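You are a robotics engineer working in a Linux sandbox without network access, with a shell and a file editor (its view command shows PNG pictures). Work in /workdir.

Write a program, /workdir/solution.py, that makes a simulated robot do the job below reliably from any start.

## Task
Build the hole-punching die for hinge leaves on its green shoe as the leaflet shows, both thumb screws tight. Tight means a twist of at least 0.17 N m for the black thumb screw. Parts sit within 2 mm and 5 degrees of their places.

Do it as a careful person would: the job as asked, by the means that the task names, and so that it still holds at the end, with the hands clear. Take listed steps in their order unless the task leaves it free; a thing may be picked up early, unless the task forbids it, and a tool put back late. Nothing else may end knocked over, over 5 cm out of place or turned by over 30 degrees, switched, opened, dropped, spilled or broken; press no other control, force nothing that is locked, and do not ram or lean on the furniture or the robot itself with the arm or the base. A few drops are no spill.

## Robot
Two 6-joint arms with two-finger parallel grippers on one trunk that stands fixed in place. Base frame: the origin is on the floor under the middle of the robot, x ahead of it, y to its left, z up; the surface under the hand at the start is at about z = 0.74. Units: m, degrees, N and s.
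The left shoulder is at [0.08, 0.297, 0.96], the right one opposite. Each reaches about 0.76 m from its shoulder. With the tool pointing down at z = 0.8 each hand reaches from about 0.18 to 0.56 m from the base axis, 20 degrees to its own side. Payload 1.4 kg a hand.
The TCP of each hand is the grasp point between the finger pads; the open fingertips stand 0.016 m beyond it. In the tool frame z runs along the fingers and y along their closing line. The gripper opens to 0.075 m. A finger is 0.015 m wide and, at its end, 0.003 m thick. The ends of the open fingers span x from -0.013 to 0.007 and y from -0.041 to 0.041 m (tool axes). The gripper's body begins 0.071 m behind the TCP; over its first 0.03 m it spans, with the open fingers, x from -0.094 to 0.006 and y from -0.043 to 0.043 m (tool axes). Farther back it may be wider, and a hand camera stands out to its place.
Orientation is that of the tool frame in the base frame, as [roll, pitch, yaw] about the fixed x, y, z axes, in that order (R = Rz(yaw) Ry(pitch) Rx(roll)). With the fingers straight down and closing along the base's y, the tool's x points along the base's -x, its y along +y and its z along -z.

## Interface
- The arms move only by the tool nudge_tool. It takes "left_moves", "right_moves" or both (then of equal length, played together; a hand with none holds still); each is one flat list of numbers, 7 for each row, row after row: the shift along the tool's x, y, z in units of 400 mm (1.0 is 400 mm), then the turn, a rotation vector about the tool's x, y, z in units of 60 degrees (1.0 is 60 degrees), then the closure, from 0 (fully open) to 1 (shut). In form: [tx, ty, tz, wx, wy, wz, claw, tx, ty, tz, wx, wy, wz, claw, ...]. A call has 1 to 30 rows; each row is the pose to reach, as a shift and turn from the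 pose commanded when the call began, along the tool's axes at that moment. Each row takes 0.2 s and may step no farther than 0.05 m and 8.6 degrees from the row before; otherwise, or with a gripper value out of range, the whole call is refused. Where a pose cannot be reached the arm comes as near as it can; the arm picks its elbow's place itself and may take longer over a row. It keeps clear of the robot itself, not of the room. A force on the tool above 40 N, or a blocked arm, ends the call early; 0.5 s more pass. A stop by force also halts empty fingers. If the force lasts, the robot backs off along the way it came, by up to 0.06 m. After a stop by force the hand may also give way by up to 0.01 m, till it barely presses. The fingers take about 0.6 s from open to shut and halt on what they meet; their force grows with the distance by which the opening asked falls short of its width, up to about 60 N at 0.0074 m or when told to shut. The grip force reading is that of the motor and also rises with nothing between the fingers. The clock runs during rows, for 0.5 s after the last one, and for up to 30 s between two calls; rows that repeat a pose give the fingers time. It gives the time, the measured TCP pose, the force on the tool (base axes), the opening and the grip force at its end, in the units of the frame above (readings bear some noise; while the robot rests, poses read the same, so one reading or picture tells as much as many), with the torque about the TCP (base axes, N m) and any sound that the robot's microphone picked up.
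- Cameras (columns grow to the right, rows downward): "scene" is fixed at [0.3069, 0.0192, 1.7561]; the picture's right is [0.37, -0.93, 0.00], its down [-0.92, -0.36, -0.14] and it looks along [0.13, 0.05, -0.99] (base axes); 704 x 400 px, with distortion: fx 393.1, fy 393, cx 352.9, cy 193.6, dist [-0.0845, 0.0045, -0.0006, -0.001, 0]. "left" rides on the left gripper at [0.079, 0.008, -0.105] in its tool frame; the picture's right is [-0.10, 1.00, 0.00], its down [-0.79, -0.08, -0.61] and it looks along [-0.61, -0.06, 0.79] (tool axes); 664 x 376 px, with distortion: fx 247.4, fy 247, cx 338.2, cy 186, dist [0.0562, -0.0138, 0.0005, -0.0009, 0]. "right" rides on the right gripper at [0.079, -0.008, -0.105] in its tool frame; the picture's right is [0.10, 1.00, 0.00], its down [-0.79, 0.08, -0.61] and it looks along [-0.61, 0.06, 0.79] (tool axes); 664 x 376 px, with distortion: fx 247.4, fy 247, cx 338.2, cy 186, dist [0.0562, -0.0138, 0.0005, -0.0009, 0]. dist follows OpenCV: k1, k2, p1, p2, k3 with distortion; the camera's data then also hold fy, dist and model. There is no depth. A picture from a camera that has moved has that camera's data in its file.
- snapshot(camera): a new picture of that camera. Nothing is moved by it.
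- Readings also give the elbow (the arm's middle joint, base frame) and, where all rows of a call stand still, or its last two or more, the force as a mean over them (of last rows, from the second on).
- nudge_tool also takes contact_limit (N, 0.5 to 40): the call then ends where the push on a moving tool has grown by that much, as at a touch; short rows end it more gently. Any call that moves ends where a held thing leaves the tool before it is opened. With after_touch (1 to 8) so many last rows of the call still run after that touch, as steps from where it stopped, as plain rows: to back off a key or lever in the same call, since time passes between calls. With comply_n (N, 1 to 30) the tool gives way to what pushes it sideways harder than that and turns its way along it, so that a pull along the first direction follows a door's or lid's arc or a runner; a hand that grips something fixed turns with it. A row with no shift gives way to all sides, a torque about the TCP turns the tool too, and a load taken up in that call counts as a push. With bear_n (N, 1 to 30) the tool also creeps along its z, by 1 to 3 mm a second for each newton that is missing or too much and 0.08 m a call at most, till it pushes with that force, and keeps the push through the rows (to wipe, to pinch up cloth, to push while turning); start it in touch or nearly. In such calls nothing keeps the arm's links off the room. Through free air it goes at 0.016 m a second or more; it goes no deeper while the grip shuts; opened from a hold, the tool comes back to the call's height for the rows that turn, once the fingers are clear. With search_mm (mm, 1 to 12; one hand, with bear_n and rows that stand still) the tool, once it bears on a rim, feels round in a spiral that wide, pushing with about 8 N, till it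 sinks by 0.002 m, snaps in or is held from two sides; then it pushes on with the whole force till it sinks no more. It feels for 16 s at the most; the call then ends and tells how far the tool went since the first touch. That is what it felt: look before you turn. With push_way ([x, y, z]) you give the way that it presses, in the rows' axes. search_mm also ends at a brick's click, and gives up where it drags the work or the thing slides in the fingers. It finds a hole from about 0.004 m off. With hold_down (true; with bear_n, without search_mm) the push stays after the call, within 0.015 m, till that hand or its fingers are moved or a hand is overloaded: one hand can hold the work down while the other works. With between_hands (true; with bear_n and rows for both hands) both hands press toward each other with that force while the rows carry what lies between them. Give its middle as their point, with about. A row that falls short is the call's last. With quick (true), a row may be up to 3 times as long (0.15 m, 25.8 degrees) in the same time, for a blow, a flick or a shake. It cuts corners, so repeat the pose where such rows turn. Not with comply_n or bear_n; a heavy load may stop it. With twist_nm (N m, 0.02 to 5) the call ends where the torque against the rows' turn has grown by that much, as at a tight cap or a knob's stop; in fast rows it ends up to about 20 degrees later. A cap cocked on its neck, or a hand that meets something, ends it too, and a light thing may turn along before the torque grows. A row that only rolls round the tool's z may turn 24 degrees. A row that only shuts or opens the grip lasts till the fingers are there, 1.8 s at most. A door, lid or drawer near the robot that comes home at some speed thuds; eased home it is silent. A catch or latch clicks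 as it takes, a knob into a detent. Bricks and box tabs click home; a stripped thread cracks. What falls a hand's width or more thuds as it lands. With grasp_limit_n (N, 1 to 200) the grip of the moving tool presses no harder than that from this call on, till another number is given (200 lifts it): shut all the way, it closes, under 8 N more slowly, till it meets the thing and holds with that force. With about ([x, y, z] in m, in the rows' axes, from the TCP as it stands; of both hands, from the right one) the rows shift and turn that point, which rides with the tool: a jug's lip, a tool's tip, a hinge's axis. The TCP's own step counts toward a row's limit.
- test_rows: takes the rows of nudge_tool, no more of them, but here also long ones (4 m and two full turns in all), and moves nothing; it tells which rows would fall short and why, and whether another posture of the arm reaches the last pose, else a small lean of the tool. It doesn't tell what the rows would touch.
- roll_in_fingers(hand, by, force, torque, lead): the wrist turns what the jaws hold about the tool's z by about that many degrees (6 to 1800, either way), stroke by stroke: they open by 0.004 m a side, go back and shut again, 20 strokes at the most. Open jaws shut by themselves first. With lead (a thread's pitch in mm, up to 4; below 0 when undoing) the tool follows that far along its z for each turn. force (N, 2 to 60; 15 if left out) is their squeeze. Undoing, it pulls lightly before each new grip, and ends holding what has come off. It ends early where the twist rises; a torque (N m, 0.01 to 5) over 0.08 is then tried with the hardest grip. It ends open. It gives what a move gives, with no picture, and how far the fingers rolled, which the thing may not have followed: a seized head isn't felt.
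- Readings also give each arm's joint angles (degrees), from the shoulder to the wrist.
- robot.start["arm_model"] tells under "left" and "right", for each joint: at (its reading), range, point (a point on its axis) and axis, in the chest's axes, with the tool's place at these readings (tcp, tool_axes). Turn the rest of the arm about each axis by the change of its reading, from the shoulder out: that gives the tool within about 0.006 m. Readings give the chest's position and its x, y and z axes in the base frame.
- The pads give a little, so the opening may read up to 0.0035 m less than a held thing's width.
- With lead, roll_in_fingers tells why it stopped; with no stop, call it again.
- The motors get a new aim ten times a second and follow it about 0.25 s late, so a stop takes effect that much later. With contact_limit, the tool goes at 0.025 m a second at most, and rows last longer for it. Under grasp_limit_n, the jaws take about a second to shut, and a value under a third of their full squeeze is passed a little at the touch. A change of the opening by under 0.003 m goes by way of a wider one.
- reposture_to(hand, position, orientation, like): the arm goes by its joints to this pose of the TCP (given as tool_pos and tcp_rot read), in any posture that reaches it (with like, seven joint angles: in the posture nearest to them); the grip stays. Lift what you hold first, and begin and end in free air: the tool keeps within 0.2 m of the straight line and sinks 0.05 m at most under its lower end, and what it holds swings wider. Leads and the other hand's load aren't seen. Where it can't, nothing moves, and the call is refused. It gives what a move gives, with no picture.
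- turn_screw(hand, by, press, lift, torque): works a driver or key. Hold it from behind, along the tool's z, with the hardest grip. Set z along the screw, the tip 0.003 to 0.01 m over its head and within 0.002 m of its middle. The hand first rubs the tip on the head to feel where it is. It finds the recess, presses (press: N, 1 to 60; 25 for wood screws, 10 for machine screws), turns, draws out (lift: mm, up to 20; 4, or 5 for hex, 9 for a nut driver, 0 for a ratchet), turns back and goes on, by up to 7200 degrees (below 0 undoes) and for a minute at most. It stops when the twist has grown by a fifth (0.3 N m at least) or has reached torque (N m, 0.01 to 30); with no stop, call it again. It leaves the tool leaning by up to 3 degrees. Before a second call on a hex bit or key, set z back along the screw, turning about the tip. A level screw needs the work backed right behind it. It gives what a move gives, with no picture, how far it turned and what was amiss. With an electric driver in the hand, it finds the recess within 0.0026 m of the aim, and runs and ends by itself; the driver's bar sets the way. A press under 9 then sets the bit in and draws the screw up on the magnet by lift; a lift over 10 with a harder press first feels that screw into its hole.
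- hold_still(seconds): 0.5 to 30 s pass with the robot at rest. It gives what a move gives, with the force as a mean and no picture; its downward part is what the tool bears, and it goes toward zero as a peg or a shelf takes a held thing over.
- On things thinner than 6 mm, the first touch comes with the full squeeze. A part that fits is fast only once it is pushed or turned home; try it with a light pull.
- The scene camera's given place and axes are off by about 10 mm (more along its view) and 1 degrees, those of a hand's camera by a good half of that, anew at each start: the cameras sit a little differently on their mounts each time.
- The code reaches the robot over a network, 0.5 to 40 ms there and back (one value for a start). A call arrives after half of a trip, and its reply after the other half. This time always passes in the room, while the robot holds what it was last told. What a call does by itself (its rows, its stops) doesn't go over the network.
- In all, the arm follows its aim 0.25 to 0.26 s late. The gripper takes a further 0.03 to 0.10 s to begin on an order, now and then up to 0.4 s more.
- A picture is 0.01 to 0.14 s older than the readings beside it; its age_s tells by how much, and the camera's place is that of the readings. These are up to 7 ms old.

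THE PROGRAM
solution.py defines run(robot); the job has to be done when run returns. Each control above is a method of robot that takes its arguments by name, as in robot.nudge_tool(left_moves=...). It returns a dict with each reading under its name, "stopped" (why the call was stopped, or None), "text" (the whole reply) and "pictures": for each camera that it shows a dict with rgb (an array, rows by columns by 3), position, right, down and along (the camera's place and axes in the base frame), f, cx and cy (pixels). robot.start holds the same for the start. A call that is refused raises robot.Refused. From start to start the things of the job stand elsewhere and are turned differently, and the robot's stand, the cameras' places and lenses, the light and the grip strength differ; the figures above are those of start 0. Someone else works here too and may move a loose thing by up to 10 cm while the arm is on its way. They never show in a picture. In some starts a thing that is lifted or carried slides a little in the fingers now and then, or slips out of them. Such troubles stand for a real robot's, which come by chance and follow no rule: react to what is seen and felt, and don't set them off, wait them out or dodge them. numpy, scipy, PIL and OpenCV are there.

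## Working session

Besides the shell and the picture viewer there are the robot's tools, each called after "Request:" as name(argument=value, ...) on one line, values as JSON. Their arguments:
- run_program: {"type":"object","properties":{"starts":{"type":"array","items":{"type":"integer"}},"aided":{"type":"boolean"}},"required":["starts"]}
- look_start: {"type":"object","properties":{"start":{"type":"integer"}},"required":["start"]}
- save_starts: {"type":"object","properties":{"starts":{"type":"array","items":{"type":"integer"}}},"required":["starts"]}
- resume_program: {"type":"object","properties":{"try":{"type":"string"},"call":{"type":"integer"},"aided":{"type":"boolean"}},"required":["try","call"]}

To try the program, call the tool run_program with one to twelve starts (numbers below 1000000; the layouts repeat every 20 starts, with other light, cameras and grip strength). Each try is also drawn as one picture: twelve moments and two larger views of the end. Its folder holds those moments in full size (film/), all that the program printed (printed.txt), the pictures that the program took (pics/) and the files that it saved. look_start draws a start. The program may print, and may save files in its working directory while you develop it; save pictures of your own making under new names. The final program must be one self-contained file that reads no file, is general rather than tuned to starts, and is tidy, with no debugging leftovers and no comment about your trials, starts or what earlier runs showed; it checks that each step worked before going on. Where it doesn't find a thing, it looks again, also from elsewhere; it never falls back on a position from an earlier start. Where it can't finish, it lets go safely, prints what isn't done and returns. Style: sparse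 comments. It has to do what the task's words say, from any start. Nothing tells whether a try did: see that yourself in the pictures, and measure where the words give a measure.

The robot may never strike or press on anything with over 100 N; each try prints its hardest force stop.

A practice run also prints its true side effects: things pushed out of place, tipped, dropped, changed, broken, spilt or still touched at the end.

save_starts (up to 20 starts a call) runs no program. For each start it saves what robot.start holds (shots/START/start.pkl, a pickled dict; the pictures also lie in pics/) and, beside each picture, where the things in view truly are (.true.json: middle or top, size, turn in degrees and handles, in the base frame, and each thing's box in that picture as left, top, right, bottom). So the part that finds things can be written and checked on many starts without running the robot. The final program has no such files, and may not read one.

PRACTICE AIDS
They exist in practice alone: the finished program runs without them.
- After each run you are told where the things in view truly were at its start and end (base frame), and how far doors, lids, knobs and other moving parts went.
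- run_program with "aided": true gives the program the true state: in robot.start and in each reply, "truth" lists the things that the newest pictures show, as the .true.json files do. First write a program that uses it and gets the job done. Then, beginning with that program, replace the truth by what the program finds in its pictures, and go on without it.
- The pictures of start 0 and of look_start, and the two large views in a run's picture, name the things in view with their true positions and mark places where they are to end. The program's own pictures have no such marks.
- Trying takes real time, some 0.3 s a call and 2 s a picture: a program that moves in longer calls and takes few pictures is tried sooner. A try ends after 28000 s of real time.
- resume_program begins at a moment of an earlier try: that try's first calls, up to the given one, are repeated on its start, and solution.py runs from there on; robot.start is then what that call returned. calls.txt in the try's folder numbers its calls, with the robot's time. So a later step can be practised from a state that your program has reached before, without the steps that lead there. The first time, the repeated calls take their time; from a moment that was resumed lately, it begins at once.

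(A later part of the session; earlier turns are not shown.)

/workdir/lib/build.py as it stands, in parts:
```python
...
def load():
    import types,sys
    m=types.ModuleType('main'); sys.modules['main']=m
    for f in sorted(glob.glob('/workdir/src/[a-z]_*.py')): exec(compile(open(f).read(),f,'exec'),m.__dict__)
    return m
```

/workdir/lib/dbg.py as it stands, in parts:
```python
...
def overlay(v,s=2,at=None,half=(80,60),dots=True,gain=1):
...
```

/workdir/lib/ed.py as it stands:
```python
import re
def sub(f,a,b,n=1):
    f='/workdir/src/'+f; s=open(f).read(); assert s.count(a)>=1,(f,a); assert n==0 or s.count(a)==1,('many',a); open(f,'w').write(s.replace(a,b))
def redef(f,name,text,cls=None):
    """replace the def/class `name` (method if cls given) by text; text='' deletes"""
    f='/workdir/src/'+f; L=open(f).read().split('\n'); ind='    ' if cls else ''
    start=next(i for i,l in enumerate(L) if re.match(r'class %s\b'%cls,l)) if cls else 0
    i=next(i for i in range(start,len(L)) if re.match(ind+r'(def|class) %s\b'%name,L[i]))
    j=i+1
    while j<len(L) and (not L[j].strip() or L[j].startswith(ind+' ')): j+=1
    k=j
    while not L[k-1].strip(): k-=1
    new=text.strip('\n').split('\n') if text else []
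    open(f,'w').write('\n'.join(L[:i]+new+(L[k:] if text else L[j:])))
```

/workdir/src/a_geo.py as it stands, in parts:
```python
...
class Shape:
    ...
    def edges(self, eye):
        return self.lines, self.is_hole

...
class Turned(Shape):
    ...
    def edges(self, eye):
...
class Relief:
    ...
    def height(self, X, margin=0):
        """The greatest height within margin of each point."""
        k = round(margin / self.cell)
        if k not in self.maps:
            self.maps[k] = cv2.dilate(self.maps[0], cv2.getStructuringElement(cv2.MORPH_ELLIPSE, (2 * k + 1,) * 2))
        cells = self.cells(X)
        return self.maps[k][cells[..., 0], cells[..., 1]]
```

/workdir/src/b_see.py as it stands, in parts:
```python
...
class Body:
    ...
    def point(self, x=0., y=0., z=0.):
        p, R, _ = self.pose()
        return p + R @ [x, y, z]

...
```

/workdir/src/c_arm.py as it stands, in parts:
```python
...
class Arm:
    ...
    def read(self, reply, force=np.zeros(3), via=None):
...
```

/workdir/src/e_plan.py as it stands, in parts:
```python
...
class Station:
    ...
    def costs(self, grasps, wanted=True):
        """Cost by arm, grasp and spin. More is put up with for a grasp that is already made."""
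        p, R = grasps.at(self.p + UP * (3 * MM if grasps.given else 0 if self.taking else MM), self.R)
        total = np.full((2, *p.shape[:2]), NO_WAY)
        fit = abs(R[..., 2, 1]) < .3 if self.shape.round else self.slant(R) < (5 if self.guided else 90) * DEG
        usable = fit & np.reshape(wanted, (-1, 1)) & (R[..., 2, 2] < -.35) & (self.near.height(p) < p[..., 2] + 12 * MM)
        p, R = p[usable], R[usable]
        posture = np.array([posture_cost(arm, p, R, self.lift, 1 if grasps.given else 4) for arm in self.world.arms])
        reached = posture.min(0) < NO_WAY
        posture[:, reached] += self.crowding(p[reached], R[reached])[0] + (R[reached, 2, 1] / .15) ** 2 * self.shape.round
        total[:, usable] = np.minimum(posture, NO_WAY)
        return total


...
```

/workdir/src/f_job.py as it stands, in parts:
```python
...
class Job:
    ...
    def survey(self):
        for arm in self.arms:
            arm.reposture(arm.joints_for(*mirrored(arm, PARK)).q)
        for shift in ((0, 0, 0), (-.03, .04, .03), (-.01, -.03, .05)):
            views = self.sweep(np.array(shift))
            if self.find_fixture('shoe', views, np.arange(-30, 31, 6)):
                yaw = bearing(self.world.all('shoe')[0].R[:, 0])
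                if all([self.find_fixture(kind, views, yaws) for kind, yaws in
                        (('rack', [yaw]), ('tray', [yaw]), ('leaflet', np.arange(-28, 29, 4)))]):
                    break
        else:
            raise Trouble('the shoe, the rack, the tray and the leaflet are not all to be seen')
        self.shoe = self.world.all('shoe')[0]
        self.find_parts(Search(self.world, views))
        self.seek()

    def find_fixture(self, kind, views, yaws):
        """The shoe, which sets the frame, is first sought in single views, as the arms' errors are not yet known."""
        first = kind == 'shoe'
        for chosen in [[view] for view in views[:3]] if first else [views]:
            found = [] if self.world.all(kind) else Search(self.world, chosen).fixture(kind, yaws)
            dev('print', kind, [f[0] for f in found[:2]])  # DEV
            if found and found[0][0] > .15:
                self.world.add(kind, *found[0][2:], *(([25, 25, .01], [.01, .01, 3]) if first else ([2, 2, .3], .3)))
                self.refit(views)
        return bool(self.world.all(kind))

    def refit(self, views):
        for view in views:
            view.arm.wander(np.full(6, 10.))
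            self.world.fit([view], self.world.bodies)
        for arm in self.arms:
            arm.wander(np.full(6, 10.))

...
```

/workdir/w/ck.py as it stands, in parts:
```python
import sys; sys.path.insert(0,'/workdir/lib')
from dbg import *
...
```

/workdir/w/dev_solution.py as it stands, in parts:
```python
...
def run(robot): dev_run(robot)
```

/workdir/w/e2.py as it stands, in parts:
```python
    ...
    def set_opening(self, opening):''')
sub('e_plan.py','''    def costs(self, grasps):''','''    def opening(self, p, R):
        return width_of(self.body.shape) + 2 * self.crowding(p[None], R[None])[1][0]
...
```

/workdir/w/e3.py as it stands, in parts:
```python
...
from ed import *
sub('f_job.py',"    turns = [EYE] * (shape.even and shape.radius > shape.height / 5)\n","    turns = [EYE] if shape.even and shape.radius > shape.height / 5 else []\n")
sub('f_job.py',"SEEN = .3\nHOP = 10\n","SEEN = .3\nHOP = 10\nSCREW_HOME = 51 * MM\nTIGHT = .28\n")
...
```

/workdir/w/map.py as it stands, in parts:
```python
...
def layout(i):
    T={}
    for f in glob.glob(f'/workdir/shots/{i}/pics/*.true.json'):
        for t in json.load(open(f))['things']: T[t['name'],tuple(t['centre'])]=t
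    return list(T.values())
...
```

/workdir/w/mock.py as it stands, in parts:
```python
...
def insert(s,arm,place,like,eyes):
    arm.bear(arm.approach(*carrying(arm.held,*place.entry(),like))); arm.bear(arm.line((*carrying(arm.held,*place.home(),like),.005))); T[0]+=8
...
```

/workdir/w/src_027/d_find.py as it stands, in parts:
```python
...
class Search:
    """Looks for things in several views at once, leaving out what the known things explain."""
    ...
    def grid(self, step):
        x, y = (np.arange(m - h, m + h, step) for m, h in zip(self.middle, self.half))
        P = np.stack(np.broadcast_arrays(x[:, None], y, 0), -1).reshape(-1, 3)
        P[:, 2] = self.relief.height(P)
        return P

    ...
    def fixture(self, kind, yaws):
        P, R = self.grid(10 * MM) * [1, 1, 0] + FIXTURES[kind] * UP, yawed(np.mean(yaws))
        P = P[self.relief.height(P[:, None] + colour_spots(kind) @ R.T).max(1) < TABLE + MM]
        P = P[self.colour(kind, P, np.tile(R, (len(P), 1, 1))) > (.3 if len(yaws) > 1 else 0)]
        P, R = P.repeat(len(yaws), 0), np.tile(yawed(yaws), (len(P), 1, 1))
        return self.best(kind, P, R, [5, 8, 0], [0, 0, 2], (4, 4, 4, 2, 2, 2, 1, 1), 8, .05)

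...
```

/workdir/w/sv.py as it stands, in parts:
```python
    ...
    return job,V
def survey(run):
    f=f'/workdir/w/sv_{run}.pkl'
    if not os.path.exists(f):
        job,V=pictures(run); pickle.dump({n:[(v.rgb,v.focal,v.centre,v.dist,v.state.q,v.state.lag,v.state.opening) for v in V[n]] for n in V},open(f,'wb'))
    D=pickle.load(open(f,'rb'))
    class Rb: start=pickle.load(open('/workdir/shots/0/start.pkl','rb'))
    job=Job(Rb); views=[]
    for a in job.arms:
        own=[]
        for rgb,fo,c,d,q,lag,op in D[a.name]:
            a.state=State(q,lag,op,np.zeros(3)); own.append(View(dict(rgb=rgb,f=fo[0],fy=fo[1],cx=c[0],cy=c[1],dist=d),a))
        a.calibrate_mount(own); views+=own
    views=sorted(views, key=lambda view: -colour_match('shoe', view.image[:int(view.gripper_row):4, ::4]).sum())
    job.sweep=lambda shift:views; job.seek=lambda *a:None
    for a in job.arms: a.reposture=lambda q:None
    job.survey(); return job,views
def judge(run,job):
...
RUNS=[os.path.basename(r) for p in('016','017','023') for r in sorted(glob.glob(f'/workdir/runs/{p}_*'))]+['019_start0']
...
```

```bash
cd /workdir; python - <<'E'
import sys; sys.path.insert(0,'w')
from map import *
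for i in range(20):
    L=layout(i); pil=min([t['centre'] for t in L if t['name']=='guide pillar'],key=lambda c:c[1]); sh=np.array([pil[0]-.03,pil[1]-.295])
    for t in L:
        if t['tilt']>1 or (t['foot_top_z'][0]>.741 and 'plate' not in t['name'] and t['name'] not in('guide pillar','dowel')) or t['name']=='blue top plate': print(i,t['name'],t['centre'],'rel',(np.array(t['centre'][:2])-sh).round(3),'yaw',t['yaw'],'tilt',t['tilt'],t['foot_top_z'])
E
cat w/o2.txt
```

```text
0 blue top plate [0.57, -0.114, 0.754] rel [ 0.065 -0.139] yaw -99.0 tilt 2 [0.743, 0.765]
1 hole punch [0.551, 0.04, 0.765] rel [ 0.046 -0.035] yaw -52.0 tilt 0 [0.745, 0.786]
1 hole punch [0.544, 0.231, 0.745] rel [0.039 0.156] yaw -106.0 tilt 85 [0.735, 0.755]
1 blue top plate [0.346, -0.005, 0.747] rel [-0.159 -0.08 ] yaw -80.0 tilt 0 [0.74, 0.755]
2 blue top plate [0.59, -0.125, 0.752] rel [ 0.085 -0.1  ] yaw 65.0 tilt 3 [0.74, 0.764]
3 blue top plate [0.627, -0.472, 0.754] rel [ 0.122 -0.347] yaw 19.0 tilt 4 [0.74, 0.769]
4 blue top plate [0.429, -0.153, 0.747] rel [-0.126 -0.078] yaw 97.0 tilt 0 [0.74, 0.755]
5 blue top plate [0.292, -0.156, 0.747] rel [-0.113 -0.081] yaw -81.0 tilt 0 [0.74, 0.755]
6 blue top plate [0.492, -0.294, 0.758] rel [ 0.087 -0.169] yaw -121.0 tilt 7 [0.74, 0.776]
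7 blue top plate [0.579, -0.141, 0.752] rel [ 0.124 -0.166] yaw -81.0 tilt 13 [0.74, 0.764]
7 black thumb screw [0.502, 0.108, 0.764] rel [0.047 0.083] yaw -140.0 tilt 0 [0.745, 0.784]
8 blue top plate [0.574, -0.32, 0.765] rel [ 0.069 -0.245] yaw 74.0 tilt 0 [0.758, 0.773]
9 blue top plate [0.337, -0.218, 0.752] rel [-0.168 -0.243] yaw -106.0 tilt 12 [0.74, 0.763]
10 blue top plate [0.333, -0.199, 0.747] rel [-0.172 -0.124] yaw -87.0 tilt 0 [0.74, 0.755]
11 blue top plate [0.574, -0.406, 0.76] rel [ 0.119 -0.281] yaw 9.0 tilt 14 [0.74, 0.779]
12 blue top plate [0.496, -0.442, 0.764] rel [ 0.091 -0.317] yaw -113.0 tilt 10 [0.743, 0.786]
13 hole punch [0.465, 0.297, 0.76] rel [0.06  0.272] yaw 100.0 tilt 16 [0.739, 0.782]
13 blue top plate [0.284, -0.064, 0.75] rel [-0.121 -0.089] yaw 42.0 tilt 2 [0.74, 0.76]
14 blue top plate [0.304, -0.085, 0.747] rel [-0.151 -0.16 ] yaw 90.0 tilt 0 [0.74, 0.755]
15 blue top plate [0.579, -0.307, 0.765] rel [ 0.074 -0.232] yaw 91.0 tilt 0 [0.758, 0.773]
16 hole punch [0.5, -0.085, 0.765] rel [ 0.045 -0.01 ] yaw -80.0 tilt 0 [0.745, 0.786]
16 blue top plate [0.506, -0.281, 0.763] rel [ 0.051 -0.206] yaw 92.0 tilt 7 [0.745, 0.781]
17 blue top plate [0.628, -0.183, 0.753] rel [ 0.123 -0.258] yaw 87.0 tilt 12 [0.74, 0.765]
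18 hole punch [0.433, 0.124, 0.745] rel [0.028 0.149] yaw -180.0 tilt 85 [0.735, 0.755]
18 blue top plate [0.553, -0.351, 0.753] rel [ 0.148 -0.326] yaw -132.0 tilt 4 [0.74, 0.765]
19 blue top plate [0.566, -0.184, 0.766] rel [ 0.111 -0.259] yaw 87.0 tilt 2 [0.758, 0.774]
 0 OK sim714 cpu50 doL:1>0 doL:2>0 diPR:9>2 buL:3>1 buL:5>1 buL:6>1 piL:1>0 piL:2>1 spL:1>0 spL:3>1 puPR:6>1 puL:4>0 puL:4>0 puL:4>0 toPR:4>2 scL:2>0 scL:3>2 swingL:12/8 swingR:12/8
 1 OK sim750 cpu66 doL:1>0 doL:1>0 diPR:12>2 buL:4>0 buL:5>1 buL:6>0 piL:1>0 piL:1>0 spL:2>0 spL:2>0 puPR:8>2 puL:4>0 puL:5>1 puL:24>stand(0.28,0.32) puL:9>4 toPL:3>2 scL:2>2 scL:5>2 swingL:12/7 swingL:12/8
 2 OK sim723 cpu51 doL:1>0 doL:3>1 diPR:6>1 buR:3>0 buR:4>0 buR:3>0 piL:1>0 piL:3>2 spL:1>0 spR:1>0 puPR:4>1 puR:5>0 puL:5>1 puL:5>1 toPR:4>1 scL:3>0 scL:4>1 swingL:12/8 swingR:12/8
 3 OK sim735 cpu50 doL:3>1 doR:4>1 diPR:3>1 buR:3>0 buR:4>1 buR:5>1 piL:2>1 piL:6>3 spR:2>0 spR:2>0 puPR:3>1 puR:4>2 puL:6>2 puL:7>3 toPR:5>2 scR:2>0 scL:6>3 swingR:12/8 swingR:12/7
 4 OK sim735 cpu50 doL:3>1 doL:5>2 diPR:6>3 buR:3>0 buR:5>1 buR:11>2 piL:2>1 piL:6>3 spL:2>1 spR:1>1 puPR:5>3 puR:4>0 puL:6>2 puL:7>2 toPR:5>3 scR:3>1 scL:6>3 swingR:12/8 swingR:12/9
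 5 OK sim737 cpu64 doL:1>0 doL:2>1 diPR:3>0 buR:2>0 buR:2>0 buR:7>1 piL:1>0 piL:3>1 spL:1>0 spR:2>stand(0.26,-0.02) spR:1>0 puPR:2>0 puL:4>1 puL:4>1 puR:6>0 toPR:2>0 scR:2>0 scL:4>1 swingR:12/7 swingR:12/7
 6 OK sim733 cpu57 doL:1>1 doR:2>0 diPR:3>0 buR:2>0 buR:3>0 buR:3>0 piL:1>1 piR:3>1 spR:2>0 spR:3>0 puPR:2>0 puR:3>0 puR:3>0 puR:4>0 toPR:1>0 scR:2>0 scL:4>2 swingR:12/7 swingR:12/7
 7 OK sim767 cpu68 doL:1>0 doL:1>0 diPR:6>1 buL:3>0 buL:3>0 buR:3>0 piL:1>0 piL:1>1 spL:1>0 spL:2>1 puPR:4>1 puL:4>0 puL:4>1 puL:4>0 toPR:29>stand(0.36,-0.24) toPR:4>8 scL:2>0 scL:3>1 swingR:12/8 swingL:12/7
 8 OK sim725 cpu49 doL:2>1 doL:4>2 diPR:5>1 buR:3>0 buR:3>1 buR:4>1 piL:1>1 piL:4>2 spL:2>0 spR:2>1 puPR:3>1 puR:4>1 puR:4>1 puL:6>2 toPR:3>1 scR:2>0 scR:3>0 swingR:12/7 swingR:12/8
 9 OK sim731 cpu51 doL:1>0 doL:2>0 diPR:9>2 buL:3>1 buL:3>1 buR:4>0 piL:1>0 piL:2>1 spL:1>0 spL:3>1 puPR:6>1 puL:4>0 puL:4>0 puL:7>2 toPR:6>2 scL:3>0 scL:5>1 swingR:12/8 swingL:12/8
10 OK sim802 cpu66 doL:2>1 doL:4>2 diPR:4>1 buR:3>0 buR:3>1 buR:4>0 piL:1>1 piL:4>2 spL:2>0 spL:5>stand(0.30,0.00) spR:1>stand(0.30,-0.34) spR:1>2 puPR:4>1 puR:4>0 puL:5>1 puL:7>2 toPR:3>1 scR:2>2 scL:5>2 swingR:12/8 swingR:12/7
11 OK sim733 cpu56 doL:2>1 doR:3>1 diPR:3>0 buR:2>0 buR:3>0 buR:3>0 piL:1>1 piR:4>1 spR:1>0 spR:1>0 puPR:3>0 puR:3>0 puR:4>0 puL:6>2 toPR:3>1 scR:3>0 scR:4>1 swingR:12/7 swingR:12/7
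12 OK sim730 cpu60 doL:1>1 doR:2>0 diPR:3>0 buR:2>0 buR:3>0 buR:3>0 piL:1>1 piR:3>1 spR:1>0 spR:3>0 puPR:2>0 puR:4>0 puR:4>1 puL:6>1 toPR:2>0 scR:2>0 scR:3>0 swingR:12/7 swingR:12/7
13 OK sim714 cpu58 doL:1>0 doL:1>0 diPR:3>1 buR:3>0 buR:4>1 buL:4>1 piL:0>0 piL:1>0 spL:1>0 spL:2>0 puPR:3>0 puL:3>0 puL:4>0 puL:4>1 toPR:1>0 scL:2>0 scL:3>0 swingL:12/7 swingR:12/7
14 OK sim705 cpu56 doL:1>0 doL:1>0 diPR:8>1 buL:2>0 buL:3>0 buL:3>0 piL:0>0 piL:1>0 spL:1>0 spL:1>0 puPR:5>1 puL:3>1 puL:4>0 puL:5>1 toPL:3>1 scL:2>0 scL:2>0 swingL:12/7 swingL:12/7
15 OK sim797 cpu65 doL:2>1 doL:4>2 diPR:4>1 buR:3>0 buL:5>1 buR:5>1 piL:1>1 piL:4>2 spL:2>0 spR:1>stand(0.40,-0.18) spR:1>stand(0.40,-0.18) spR:1>2 puPR:4>1 puR:4>0 puR:4>0 puR:5>1 toPR:4>1 scR:2>2 scL:5>2 swingR:12/7 swingR:12/8
16 OK sim727 cpu58 doL:1>0 doL:3>1 diPR:3>0 buR:2>0 buR:3>0 buR:4>0 piL:1>0 piL:3>2 spL:1>0 spR:2>0 puPR:3>0 puR:4>0 puR:4>0 puR:6>0 toPR:2>0 scL:2>4 scL:4>2 swingR:12/7 swingR:12/7
17 OK sim754 cpu67 doL:1>0 doL:1>0 diPR:12>2 buL:3>0 buL:3>1 buR:4>1 piL:1>0 piL:1>0 spL:1>0 spL:2>0 puPR:7>2 puL:5>1 puL:5>1 puL:8>2 toPR:35>stand(0.34,0.02) toPL:3>2 scL:2>2 scL:3>0 swingL:12/7 swingL:12/8
```

```bash
cd /workdir; sleep 20; tail -2 w/o2.txt; python - <<'E'
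import sys; sys.path.insert(0,'/workdir/lib')
from ed import *
sub('e_plan.py'," & (self.near.height(p) < p[..., 2] + 12 * MM)"," & (p[..., 2] > TABLE)")
E
python w/mock.py 10 15; cat w/x3.py
```

```text
18 OK sim753 cpu78 doL:1>0 doL:1>1 diPR:3>0 buL:3>0 buL:3>0 buL:3>1 piL:0>0 piL:2>1 spL:1>0 spR:2>0 puPR:2>0 puL:4>0 puL:4>0 puL:27>stand(0.30,-0.16) puR:9>4 toPR:2>0 scL:2>0 scR:2>0 swingR:12/7 swingL:12/7
19 FAIL it is not to be seen sim179 cpu16 doL:1>0 doL:1>0 diPR:8>1 buL:3>0 buL:5>1 !it is not to be seen !it is not to be seen !it is not to be seen !it is not to be seen !it is not to be seen !it is not to be seen !it is not to be seen !it is not to be seen !it is not to be seen !it is not to be seen
10 OK sim736 cpu58 doL:2>1 doL:4>2 diPR:4>1 buR:3>0 buR:3>1 buR:4>0 piL:1>1 piL:4>2 spL:1>0 spL:5>2 puPR:4>1 puR:4>1 puL:5>1 puL:7>2 toPR:3>1 scR:2>0 scL:5>2 swingR:12/8 swingR:12/7
15 OK sim743 cpu55 doL:2>1 doL:4>2 diPR:4>1 buR:3>0 buL:5>1 buR:5>1 piL:1>1 piL:4>2 spR:1>0 spR:3>1 puPR:4>1 puR:4>1 puR:4>1 puR:5>1 toPR:4>1 scR:2>0 scL:5>2 swingR:12/7 swingR:12/8
import sys; sys.path.insert(0,'/workdir/w')
from sv import *
for name in ('standing','fallen'):
    def wrap_(orig,name):
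        def f(s,kind,places):
            r=orig(s,kind,places)
            if kind in ('punch','dowel'): print(name,kind,[('%.2f'%x[0],x[2][:2].round(3).tolist(),int(lean(x[3][:,2]))) for x in r[:5]])
            return r
        return f
    setattr(Search,name,wrap_(getattr(Search,name),name))
for run in sys.argv[1:]:
    job,views=survey(run); print(judge(run,job))
```

```bash
cd /workdir; cat > w/x4.py <<'E'
import sys; sys.path.insert(0,'/workdir/w')
from sv import *
def d(what,*a):
    if what=='print': print(' '.join(map(fmt,a)))
M.dev=d
job,views=survey(sys.argv[1]); print(judge(sys.argv[1],job))
pickle.dump((job.world,views),open('/workdir/w/x4_%s.pkl'%sys.argv[1],'wb'))
E
(python w/x4.py 023_start19 > w/o1.txt 2>&1 &  python w/x4.py 023_start18 > w/o2.txt 2>&1; wait); cat w/o1.txt w/o2.txt
```

```text
shoe [0.60 0.60]
shoe []
shoe []
rack [0.43 0.42]
tray [0.48 0.48]
leaflet [0.81 0.81]
 found die plate [ 0.364 -0.203  0.757] lean 0.4 0.61 [0.73 0.75 0.85]
 found punch plate [ 0.437 -0.195  0.757] lean 1.3 0.59 [0.65 0.72 0.76]
 found top plate [ 0.555 -0.19   0.758] lean 26.8 0.59 [0.48 0.53 0.54]
 found pillar [0.476 0.364 0.75 ] lean 0.4 0.39 [0.50 0.50 0.59]
 found pillar [0.475 0.422 0.749] lean 1.6 0.31 [0 0.44 0.50]
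 found dowel [0.477 0.312 0.746] lean 3.1 0.24 [0.35 0.36 0.49]
 found spring [0.543 0.142 0.742] lean 2.8 0.68 [0.74 0.78 0.84]
 found spring [0.334 0.359 0.744] lean 3.4 0.59 [0.58 0.76 0.81]
 found bush [ 0.508 -0.049  0.739] lean 4.6 0.55 [0.74 0.78 0.81]
 found bush [0.529 0.196 0.741] lean 4.6 0.53 [0.74 0.74 0.74]
 found punch [0.28  0.1   0.741] lean 1.7 0.46 [0.60 0.62 0.69]
 found punch [0.407 0.238 0.74 ] lean 3.8 0.41 [0.42 0.63 0.68]
 found screw [0.27  0.238 0.743] lean 4.5 0.37 [0.49 0.51 0.54]
 found screw [0.281 0.182 0.741] lean 5.9 0.36 [0.41 0.42 0.69]
 found punch [0.577 0.306 0.742] lean 5.2 0.33 [0.47 0.50 0.57]
 found dowel [0.475 0.27  0.763] lean 2.0 0.25 [0.36 0.37 0.50]
start19 r[-19 275] t[ -11 -270] l[214 -58] ~top plate[-1. -0. -1.]25 +dowel[0.48 0.27 0.78] -dowel[0.485, 0.275] traces 0
Traceback (most recent call last):
  File "/workdir/w/x4.py", line 7, in <module>
    pickle.dump((job.world,views),open('/workdir/w/x4_%s.pkl'%sys.argv[1],'wb'))
    ~~~~~~~~~~~^^^^^^^^^^^^^^^^^^^^^^^^^^^^^^^^^^^^^^^^^^^^^^^^^^^^^^^^^^^^^^^^^
AttributeError: Can't get local object 'survey.<locals>.Rb'
shoe [0.52 0.52]
shoe []
shoe []
rack [0.60 0.60]
tray [0.50 0.50]
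leaflet [0.88 0.88]
 found die plate [ 0.323 -0.29   0.757] lean 0.3 0.60 [0.67 0.76 0.79]
 found punch plate [ 0.392 -0.281  0.757] lean 0.7 0.59 [0.74 0.79 0.88]
 found top plate [ 0.563 -0.338  0.743] lean 4.1 0.69 [0.81 0.82 0.83]
 found pillar [0.427 0.341 0.749] lean 0.6 0.47 [0.60 0.62 0.63]
 found pillar [0.429 0.281 0.749] lean 0.7 0.42 [0.51 0.56 0.63]
 found dowel [0.432 0.184 0.75 ] lean 2.3 0.32 [0.55 0.67 0.67]
 found dowel [0.431 0.229 0.746] lean 1.1 0.30 [0.53 0.55 0.63]
 found spring [0.546 0.001 0.741] lean 1.5 0.79 [0.74 0.82 0.83]
 found spring [0.298 0.016 0.741] lean 0.4 0.71 [0.77 0.82 0.84]
 found bush [0.305 0.115 0.74 ] lean 1.6 0.55 [0.74 0.76 0.82]
 found punch [0.387 0.387 0.741] lean 1.8 0.54 [0.66 0.67 0.78]
 found bush [0.508 0.071 0.74 ] lean 2.5 0.52 [0.75 0.79 0.80]
 found bush [0.52  0.146 0.74 ] lean 1.9 0.50 [0.77 0.77 0.78]
 found screw [0.259 0.099 0.741] lean 2.6 0.44 [0.60 0.62 0.74]
 found screw [0.255 0.155 0.741] lean 0.8 0.41 [0.58 0.72 0.75]
 found punch [0.347 0.133 0.74 ] lean 2.0 0.39 [0.55 0.59 0.68]
 found punch [0.265 0.12  0.739] lean 8.8 0.24 [0.26 0.36 0.41]
start18 r[-20 282] t[ -10 -270] l[228  -4] (screw) -punch[0.433, 0.124] traces 1
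Traceback (most recent call last):
  File "/workdir/w/x4.py", line 7, in <module>
    pickle.dump((job.world,views),open('/workdir/w/x4_%s.pkl'%sys.argv[1],'wb'))
    ~~~~~~~~~~~^^^^^^^^^^^^^^^^^^^^^^^^^^^^^^^^^^^^^^^^^^^^^^^^^^^^^^^^^^^^^^^^^
AttributeError: Can't get local object 'survey.<locals>.Rb'
```

```bash
cd /workdir; python - <<'E'
s=open('w/sv.py').read()
s=s.replace("    class Rb: start=pickle.load(open('/workdir/shots/0/start.pkl','rb'))\n","").replace("def survey(run):","class Rb0: start=pickle.load(open('/workdir/shots/0/start.pkl','rb'))\ndef survey(run):").replace("    job=Job(Rb); views=[]","    job=Job(Rb0); views=[]")
open('w/sv.py','w').write(s)
s=open('w/x4.py').read()
s=s[:s.index('pickle.dump')]+"""
for v in views: v.outlines=[]; job.world.fit([v],job.world.bodies)
grid([overlay(v,1) for v in views],3)
for i,v in enumerate(views): cv2.imwrite('/workdir/w/x4_%d.png'%i,overlay(v,2)[...,::-1])
"""
open('w/x4.py','w').write(s)
E
python w/x4.py 023_start19 | tail -1
```

```text
start19 r[-19 275] t[ -11 -270] l[214 -58] ~top plate[-1. -0. -1.]25 +dowel[0.48 0.27 0.78] -dowel[0.485, 0.275] traces 0
```

View /workdir/w/a.png

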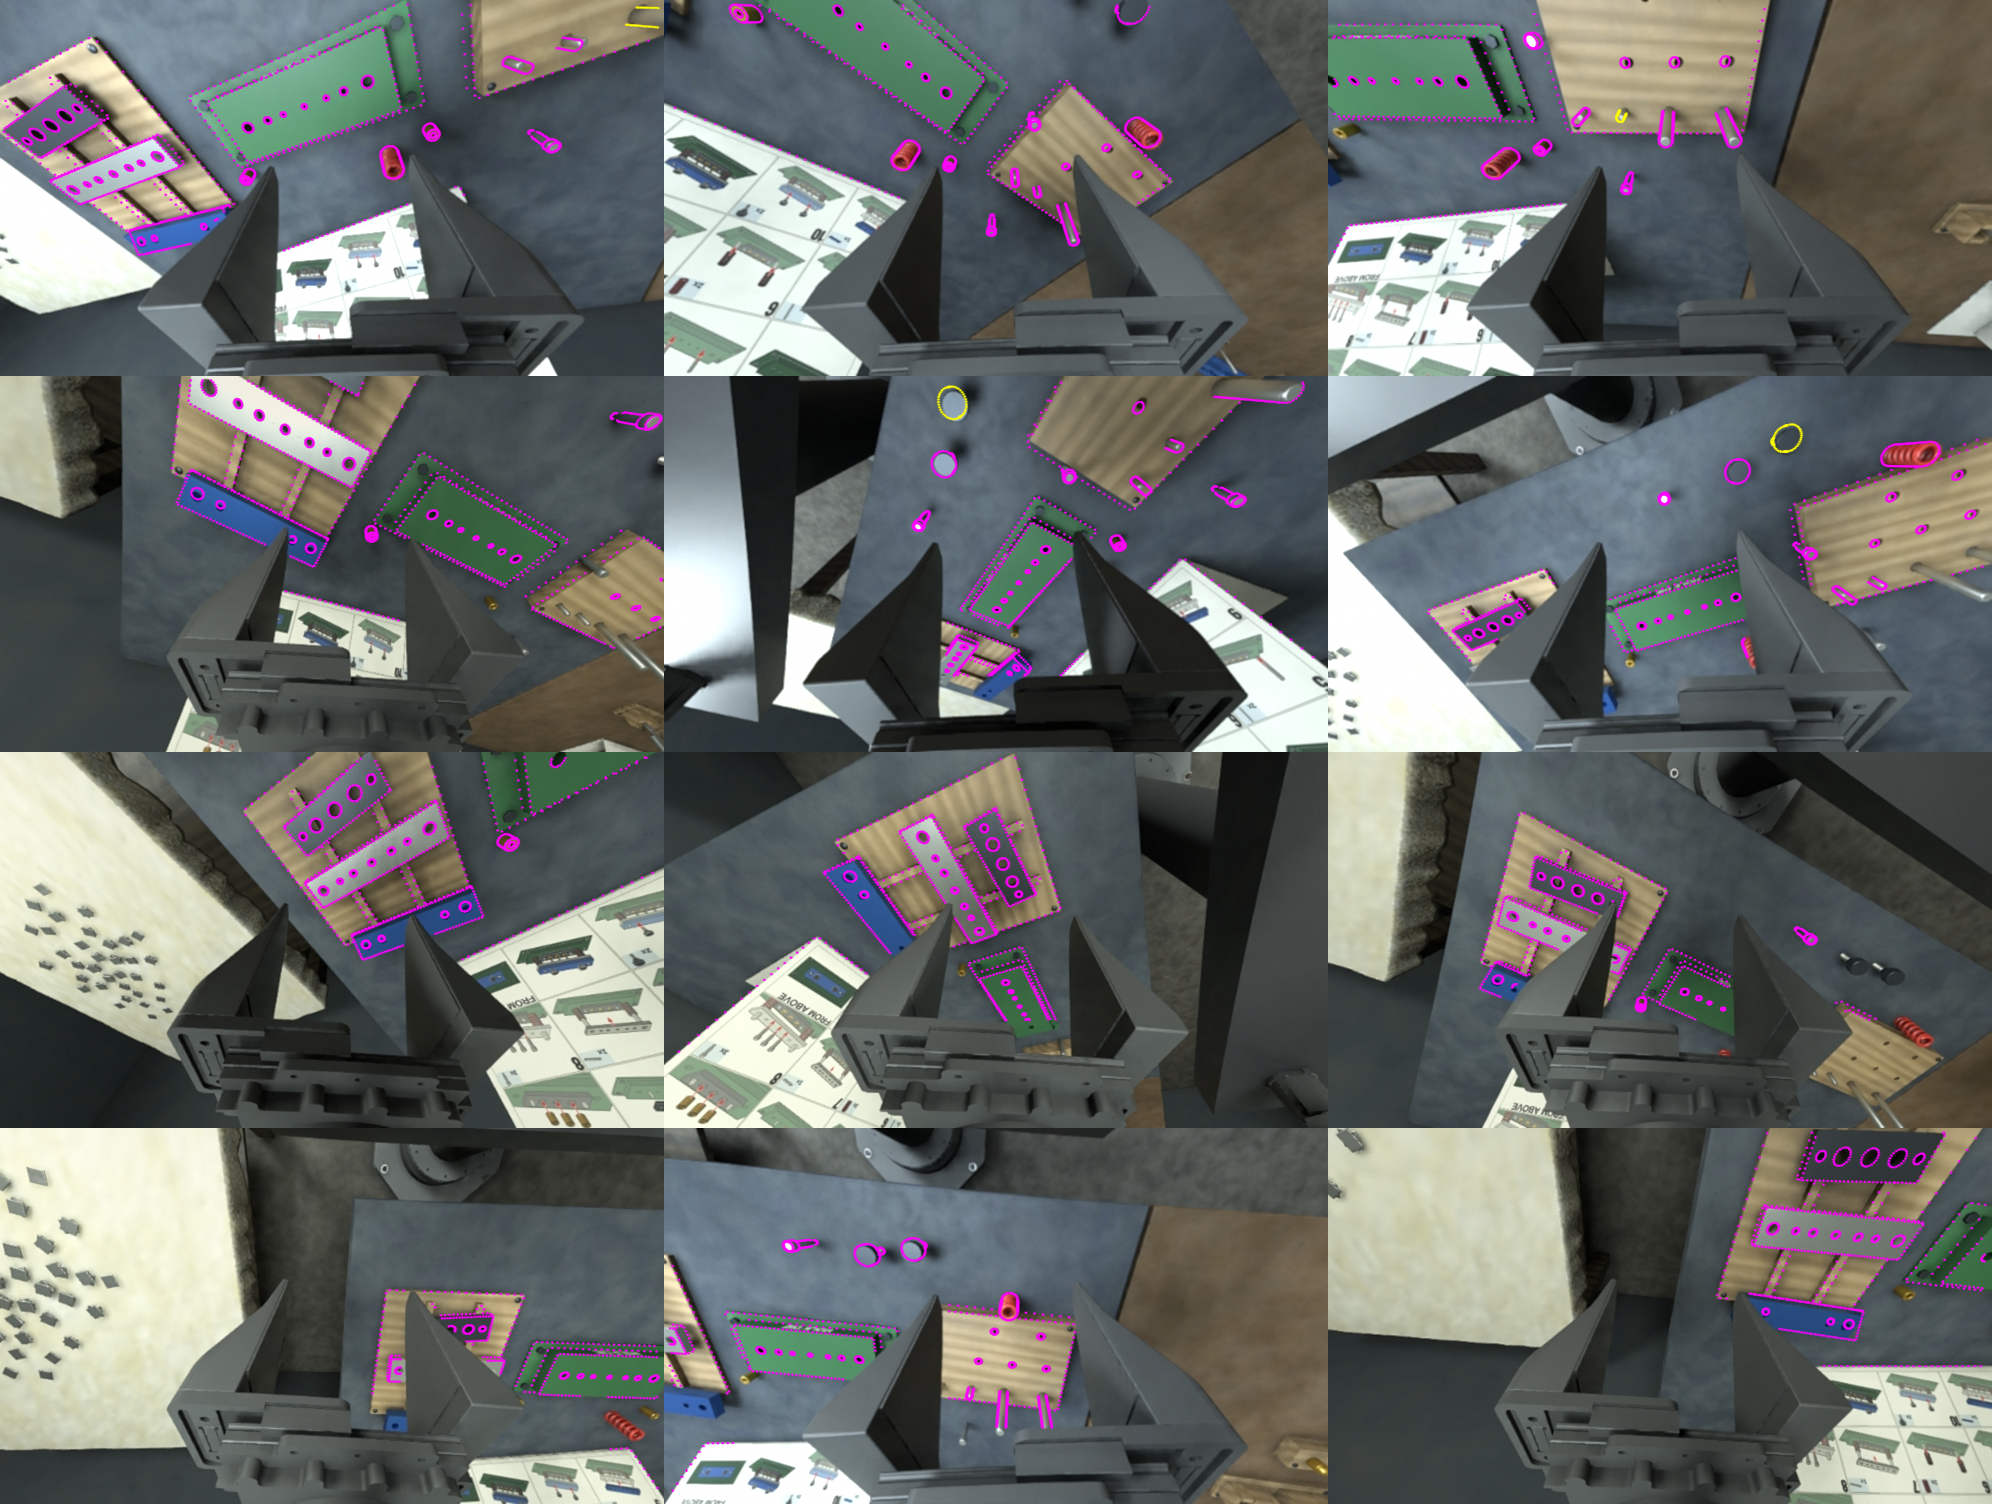

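```bash
cd /workdir; cat > w/x5.py <<'E'
import sys; sys.path.insert(0,'/workdir/w')
from sv import *
orig=Search.fixture
def fx(s,kind,yaws):
    r=orig(s,kind,yaws)
    if kind=='rack':
        sh=s.world.all('shoe')[0]
        print([('%.2f'%x[0],(((x[2]-sh.p)@sh.R)[:2]*1000).round().tolist()) for x in r[:4]])
        ys=np.arange(268,296,2); P=np.array([sh.point(-.0195,y*MM,0) for y in ys]); R=np.tile(sh.R,(len(P),1,1)); print(ys)
        for b in (4,2,1): print(b,s.edges(kind,P,R,b).round(2))
        V=s.views
        for v in V:
            s.views=[v]; print(v.arm.name,s.edges(kind,P,R,1).round(2))
        s.views=V
        raise SystemExit
    return r
Search.fixture=fx
survey(sys.argv[1])
E
python w/x5.py 023_start19
```

```text
[('0.43', [-18.0, 276.0]), ('0.42', [-18.0, 276.0]), ('0.42', [-17.0, 276.0]), ('0.42', [-18.0, 276.0])]
[268 270 272 274 276 278 280 282 284 286 288 290 292 294]
4 [0.46 0.53 0.62 0.7  0.76 0.77 0.77 0.75 0.71 0.65 0.6  0.54 0.49 0.46]
2 [0.26 0.3  0.38 0.48 0.52 0.5  0.48 0.49 0.48 0.44 0.38 0.35 0.32 0.3 ]
1 [0.18 0.2  0.26 0.34 0.37 0.34 0.32 0.34 0.34 0.31 0.27 0.25 0.24 0.21]
left [0.07 0.09 0.12 0.18 0.21 0.17 0.14 0.17 0.18 0.13 0.1  0.11 0.13 0.08]
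left [0.02 0.02 0.04 0.07 0.07 0.08 0.1  0.13 0.14 0.12 0.1  0.09 0.09 0.06]
left [0.16 0.2  0.4  0.63 0.63 0.4  0.24 0.24 0.26 0.24 0.2  0.2  0.19 0.14]
right [0.07 0.08 0.1  0.12 0.14 0.15 0.17 0.21 0.26 0.33 0.37 0.34 0.26 0.17]
left [0.25 0.21 0.2  0.24 0.27 0.32 0.39 0.53 0.53 0.41 0.3  0.26 0.25 0.23]
left [0.28 0.31 0.37 0.41 0.42 0.39 0.36 0.35 0.4  0.42 0.36 0.31 0.3  0.31]
right [0. 0. 0. 0. 0. 0. 0. 0. 0. 0. 0. 0. 0. 0.]
right [0. 0. 0. 0. 0. 0. 0. 0. 0. 0. 0. 0. 0. 0.]
right [0.15 0.16 0.17 0.17 0.17 0.17 0.17 0.16 0.16 0.15 0.14 0.12 0.1  0.09]
right [0. 0. 0. 0. 0. 0. 0. 0. 0. 0. 0. 0. 0. 0.]
left [0.29 0.31 0.32 0.36 0.45 0.55 0.59 0.54 0.44 0.38 0.35 0.34 0.32 0.32]
right [0. 0. 0. 0. 0. 0. 0. 0. 0. 0. 0. 0. 0. 0.]
```

```bash
cd /workdir; cat w/x2.py; python - <<'E'
import sys; sys.path.insert(0,'/workdir/lib')
from ed import *
redef('f_job.py','find_fixture','''
    def find_fixture(self, kind, views, yaws):
        """The shoe, which sets the frame, is first sought in single views, as the arms' errors are not yet known."""
        first = kind == 'shoe'
        for chosen in [[view] for view in views[:3]] if first else [views]:
            found = [] if self.world.all(kind) else Search(self.world, chosen).fixture(kind, yaws)
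            dev('print', kind, [f[0] for f in found[:2]])  # DEV
            if found and found[0][0] > .15:
                p, R = found[0][2:]
                clearness = lambda view: Search(self.world, [view]).edges(kind, p[None], R[None], 4)[0]
                ordered = chosen + [v for v in views if v not in chosen] if first else sorted(views, key=clearness)[::-1]
                self.world.add(kind, p, R, *(([25, 25, .01], [.01, .01, 3]) if first else ([6, 6, .3], [.3, .3, 1])))
                self.refit(ordered)
        return bool(self.world.all(kind))
''','Job')
E
time python w/x2.py
```

```text
import sys; sys.path.insert(0,'/workdir/w')
from sv import *
Job.find_parts=lambda s,x:None
orig=Search.fixture
def fx(s,kind,yaws):
    f=orig(s,kind,yaws)
    if kind in('rack','tray'):
        sh=s.world.all('shoe')[0]; P=(sh.point(-.0195,.282,0) if kind=='rack' else sh.point(-.01,-.27,-.004))[None]
        print(' ',kind,[('%.2f'%x[0],((x[2]-sh.p)@sh.R*1000)[:2].round().astype(int).tolist()) for x in f[:4]],'true colour %.2f'%s.colour(kind,P,sh.R[None])[0],'edges',s.edges(kind,P,sh.R[None],1),s.edges(kind,P,sh.R[None],4))
    return f
Search.fixture=fx
for run in sys.argv[1:]:
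    job,views=survey(run); print(judge(run,job)[:60],[sorted(round(float(v.shares.get(job.world.all(k)[0],0)),2) for v in views)[-3:] for k in ('rack','tray')])
real	0m1.221s
user	0m1.112s
sys	0m0.088s
```

```bash
cd /workdir; cat > w/x2.py <<'E'
import sys; sys.path.insert(0,'/workdir/w')
from sv import *
Job.find_parts=lambda s,x:None
def one(run):
    job,views=survey(run); return run[:4]+judge(run,job).split(' -')[0]+str([sorted(round(float(v.shares.get(job.world.all(k)[0],0)),2) for v in views)[-3:] for k in ('rack','tray')])
if __name__=='__main__':
    import multiprocessing
    with multiprocessing.Pool(2) as P:
        for o in P.imap(one,sys.argv[1:] or RUNS): print(o,flush=True)
E
time python w/x2.py
```

```text
016_start1 r[-19 282] t[[[0.8, 0.81, 0.85], [0.87, 0.88, 0.91]]
016_start12 r[-20 282] t[[[0.83, 0.86, 0.93], [0.52, 0.67, 0.96]]
016_start17 r[-19 281] t[[[0.7, 0.76, 0.76], [0.78, 0.83, 0.89]]
016_start7 r[-19 282] t[[[0.8, 0.84, 0.85], [0.55, 0.57, 0.67]]
017_start20 r[-19 282] t[[[0.8, 0.81, 0.82], [0.6, 0.69, 0.74]]
017_start22 r[-19 281] t[[[0.8, 0.81, 0.82], [0.33, 0.35, 0.46]]
017_start23 r[-19 281] t[ [[0.79, 0.8, 0.81], [0.5, 0.52, 0.57]]
017_start25 r[-20 282] t[[[0.8, 0.8, 0.89], [0.56, 0.64, 0.79]]
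017_start29 r[-19 282] t[[[0.82, 0.85, 0.86], [0.62, 0.71, 0.95]]
017_start31 r[-19 281] t[[[0.79, 0.83, 0.83], [0.56, 0.63, 0.74]]/workdir/src/d_find.py:106: RuntimeWarning: divide by zero encountered in divide
  tx, ty = (step[..., i] - C[..., i] / C[..., 2] * step[..., 2] for i in (0, 1))
/workdir/src/d_find.py:109: RuntimeWarning: invalid value encountered in multiply
  seen = field[..., 2] * shown * (C[..., 2] > .02) * length
/workdir/src/d_find.py:111: RuntimeWarning: invalid value encountered in subtract
  total[k] += scale * (seen * (field[..., 0] * (ty * ty - tx * tx) - field[..., 1] * 2 * tx * ty) / length ** 2).sum(1)
multiprocessing.pool.RemoteTraceback: 
"""
Traceback (most recent call last):
  File "/workdir/w/x2.py", line 5, in one
    job,views=survey(run); return run[:4]+judge(run,job).split(' -')[0]+str([sorted(round(float(v.shares.get(job.world.all(k)[0],0)),2) for v in views)[-3:] for k in ('rack','tray')])
              ~~~~~~^^^^^
  File "/workdir/w/sv.py", line 38, in survey
    job.survey(); return job,views
    ~~~~~~~~~~^^
  File "/workdir/src/f_job.py", line 226, in survey
    raise Trouble('the shoe, the rack, the tray and the leaflet are not all to be seen')
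main.Trouble: the shoe, the rack, the tray and the leaflet are not all to be seen
"""

The above exception was the direct cause of the following exception:

Traceback (most recent call last):
  File "/workdir/w/x2.py", line 9, in <module>
    for o in P.imap(one,sys.argv[1:] or RUNS): print(o,flush=True)
             ~~~~~~^^^^^^^^^^^^^^^^^^^^^^^^^^
main.Trouble: the shoe, the rack, the tray and the leaflet are not all to be seen

real	1m21.525s
user	2m31.910s
sys	0m6.335s
```

```bash
cd /workdir; python - <<'E'
import sys; sys.path.insert(0,'/workdir/lib')
from ed import *
sub('d_find.py',"C[..., i] / C[..., 2] * step[..., 2] for i in (0, 1))","C[..., i] / np.maximum(C[..., 2], .01) * step[..., 2] for i in (0, 1))")
E
sed -i "s/judge(run,job).split(' -')\[0\]/judge(run,job)[:50]/" w/x2.py; time python w/x2.py 017_start33 017_start36 017_start38 017_start39 023_start1 023_start13 023_start18 023_start19 023_start4 023_start7 019_start0 017_start22
```

```text
017_start33 r[-20 281] t[ -10 -270] l[198 -76] -pillar[[0.78, 0.8, 0.81], [0.6, 0.67, 0.68]]
017_start36 r[-19 281] t[ -10 -270] l[201   5] -pillar[[0.79, 0.81, 0.82], [0.48, 0.49, 0.57]]
017_start38 r[-20 281] t[ -10 -270] l[228  -4] -pillar[[0.83, 0.87, 0.93], [0.59, 0.62, 0.62]]
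017_start39 r[-19 282] t[ -11 -270] l[215 -58] -pillar[[0.83, 0.83, 0.87], [0.57, 0.67, 0.68]]
023_start1 r[-19 282] t[ -11 -270] l[ 206 -132] -pilla[[0.79, 0.82, 0.84], [0.88, 0.88, 0.9]]
023_start13 r[-20 282] t[ -10 -270] l[199 -77] -pillar[[0.76, 0.77, 0.81], [0.55, 0.57, 0.72]]
023_start18 r[-20 281] t[ -10 -270] l[228  -4] -pillar[[0.82, 0.84, 0.9], [0.58, 0.62, 0.75]]
023_start19 r[-19 281] t[ -11 -270] l[215 -57] -pillar[[0.75, 0.8, 0.8], [0.64, 0.64, 0.7]]
023_start4 r[-19 281] t[ -10 -270] l[203  78] -pillar[[[0.79, 0.83, 0.83], [0.54, 0.57, 0.59]]
023_start7 r[-19 282] t[ -10 -257] l[202  77] -pillar[[[0.79, 0.81, 0.85], [0.46, 0.47, 0.6]]
019_start0 r[-19 281] t[ -10 -269] l[222  43] -pillar[[[0.8, 0.8, 0.84], [0.59, 0.59, 0.65]]
017_start22 r[-19 281] t[ -10 -256] l[201 114] -pillar[[0.8, 0.81, 0.82], [0.33, 0.35, 0.46]]
real	1m16.723s
user	2m22.582s
sys	0m6.388s
```

```bash
cd /workdir; sed -i 's/(\[6, 6, .3\], \[.3, .3, 1\])/([3.5, 3.5, .3], [.3, .3, .5])/' src/f_job.py; cat > w/x6.py <<'E'
import sys; sys.path.insert(0,'/workdir/w')
from sv import *
Job.find_parts=lambda s,x:None
orig=Search.fixture
def fx(s,kind,yaws):
    r=orig(s,kind,yaws)
    if kind in('rack','tray'):
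        sh=s.world.all('shoe')[0]
        print(kind,[('%.2f'%x[0],(((x[2]-sh.p)@sh.R)[:2]*1000).round().tolist()) for x in r[:4]])
    return r
Search.fixture=fx
job,views=survey(sys.argv[1]); print(judge(sys.argv[1],job)[:50])
E
for r in 017_start22 023_start7; do python w/x6.py $r & done; wait; python w/x6.py 023_start19
```

```text
rack [('0.54', [-19.0, 279.0]), ('0.54', [-19.0, 279.0]), ('0.54', [-18.0, 279.0]), ('0.54', [-19.0, 279.0])]
tray [('0.45', [-9.0, -270.0]), ('0.45', [-9.0, -270.0]), ('0.44', [-9.0, -270.0]), ('0.23', [-11.0, -401.0])]
start22 r[-19 281] t[ -10 -270] l[202 114] -pillar
rack [('0.51', [-19.0, 282.0]), ('0.51', [-19.0, 282.0]), ('0.51', [-19.0, 282.0]), ('0.51', [-19.0, 282.0])]
tray [('0.51', [-10.0, -270.0]), ('0.51', [-10.0, -270.0]), ('0.51', [-10.0, -270.0]), ('0.40', [-3.0, -270.0])]
start7 r[-19 282] t[ -10 -270] l[202  77] -pillar[
rack [('0.43', [-18.0, 276.0]), ('0.42', [-18.0, 276.0]), ('0.42', [-17.0, 276.0]), ('0.42', [-18.0, 276.0])]
tray [('0.48', [-10.0, -269.0]), ('0.48', [-10.0, -269.0]), ('0.48', [-10.0, -269.0]), ('0.48', [-10.0, -269.0])]
start19 r[-19 281] t[ -11 -270] l[215 -57] -pillar
```

```bash
cd /workdir; grep -v "look \|SEEK" runs/023_start19/out.txt | awk '$1>=560 && $1<=960 || /found bush/' | cut -c1-170 | head -70
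```

```text
  43  found bush [ 0.509 -0.048  0.739] lean 4.5 0.54 [0.75 0.78 0.81]
  43  found bush [0.529 0.197 0.741] lean 4.5 0.53 [0.73 0.73 0.74]
 152  found bush [ 0.537 -0.299  0.74 ] lean 14.9 0.28 [0 0.27]
 311  found bush [ 0.351 -0.207  0.767] lean 4.8 0.28 [0 0.16]
 561    pushed [ 3.4 -2.5  0.9] [-0.2 -0.3 14.5]
 565    left at [ 0.1 -0.8 -0.6] 1.11
 772 TAKE top plate [ 0.555 -0.189  0.758] lean 2.2 arm 1 cost 13.70 0.81 tilt 7.76
 784    lower [-2.6 -1.7 -1.6]
 787    lower [ 1.9 -0.3  2.8]
 789    lower [ 0.4 -2.1  0.9]
 792    lower [ 3.0  0.3  2.1]
 793    grip 42.10
 793  PUT cost 11.86 [ 0.353 -0.199  0.759] foot [ 5.6  0.  18.8] axis [7.5 0. ] sd [0.6 0.2 0.5]
 844  found bush [ 0.566 -0.197  0.739] lean 0.6 0.65 [0.73 0.78 0.78]
 844 TAKE bush [ 0.566 -0.197  0.74 ] lean 0.0 arm 1 cost 3.85 0.19 tilt 15.01
 855    lower [-2.2 -3.0 -4.6]
 857    lower [ 2.6 -0.5  4.1]
 860    lower [ 0.4 -0.3  1.3]
 863    lower [ 5.5  1.1  7.7]
 864    grip 0.00
 867 TROUBLE the bush is not where it should be
 886  found bush [ 0.566 -0.197  0.739] lean 0.7 0.66 [0.70 0.70 0.73]
 886 TAKE bush [ 0.566 -0.197  0.74 ] lean 0.0 arm 1 cost 4.23 0.41 tilt 15.01
 896    lower [ 0.2 -1.2 -0.9]
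 897    grip 13.00
 897  PUT cost 15.66 [ 0.340  0.060  0.740] foot [ 6.5  0.  26.3] axis [15.  0.] sd [0.7 0.2 0.6]
 920 TAKE bush [0.339 0.058 0.74 ] lean 0.0 arm 0 cost 3.43 0.06 tilt 0.03
 934    lower [-0.010  0.804  0.724]
 935    grip 12.70
 935  PUT cost 4.31 True foot [-2.4 -0.  27.4] axis [-0.2  0. ] sd [0.7 0.2 0.5]
 947    landed [ 1.1  0.4 -0.0] 1.15 aim [ 0.0  0.0  0.0]
 949    pressed [ 1.5 -1.2 -0.0] 1.27 [ 2.3 -2.0  8.7]
 950    seen [ 2.3  0.9 -0.0] 0.18
 953    landed [ 0.1 -0.5 -0.0] 1.85 aim [ 0.0 -0.0 -0.0]
 954    pressed [-0.5 -1.2 -0.0] 9.35 [ 1.6 -1.1  4.2]
 957    pushed [ 1.7 -0.6  0.2] [ 1.6 -2.5 10.6]
```

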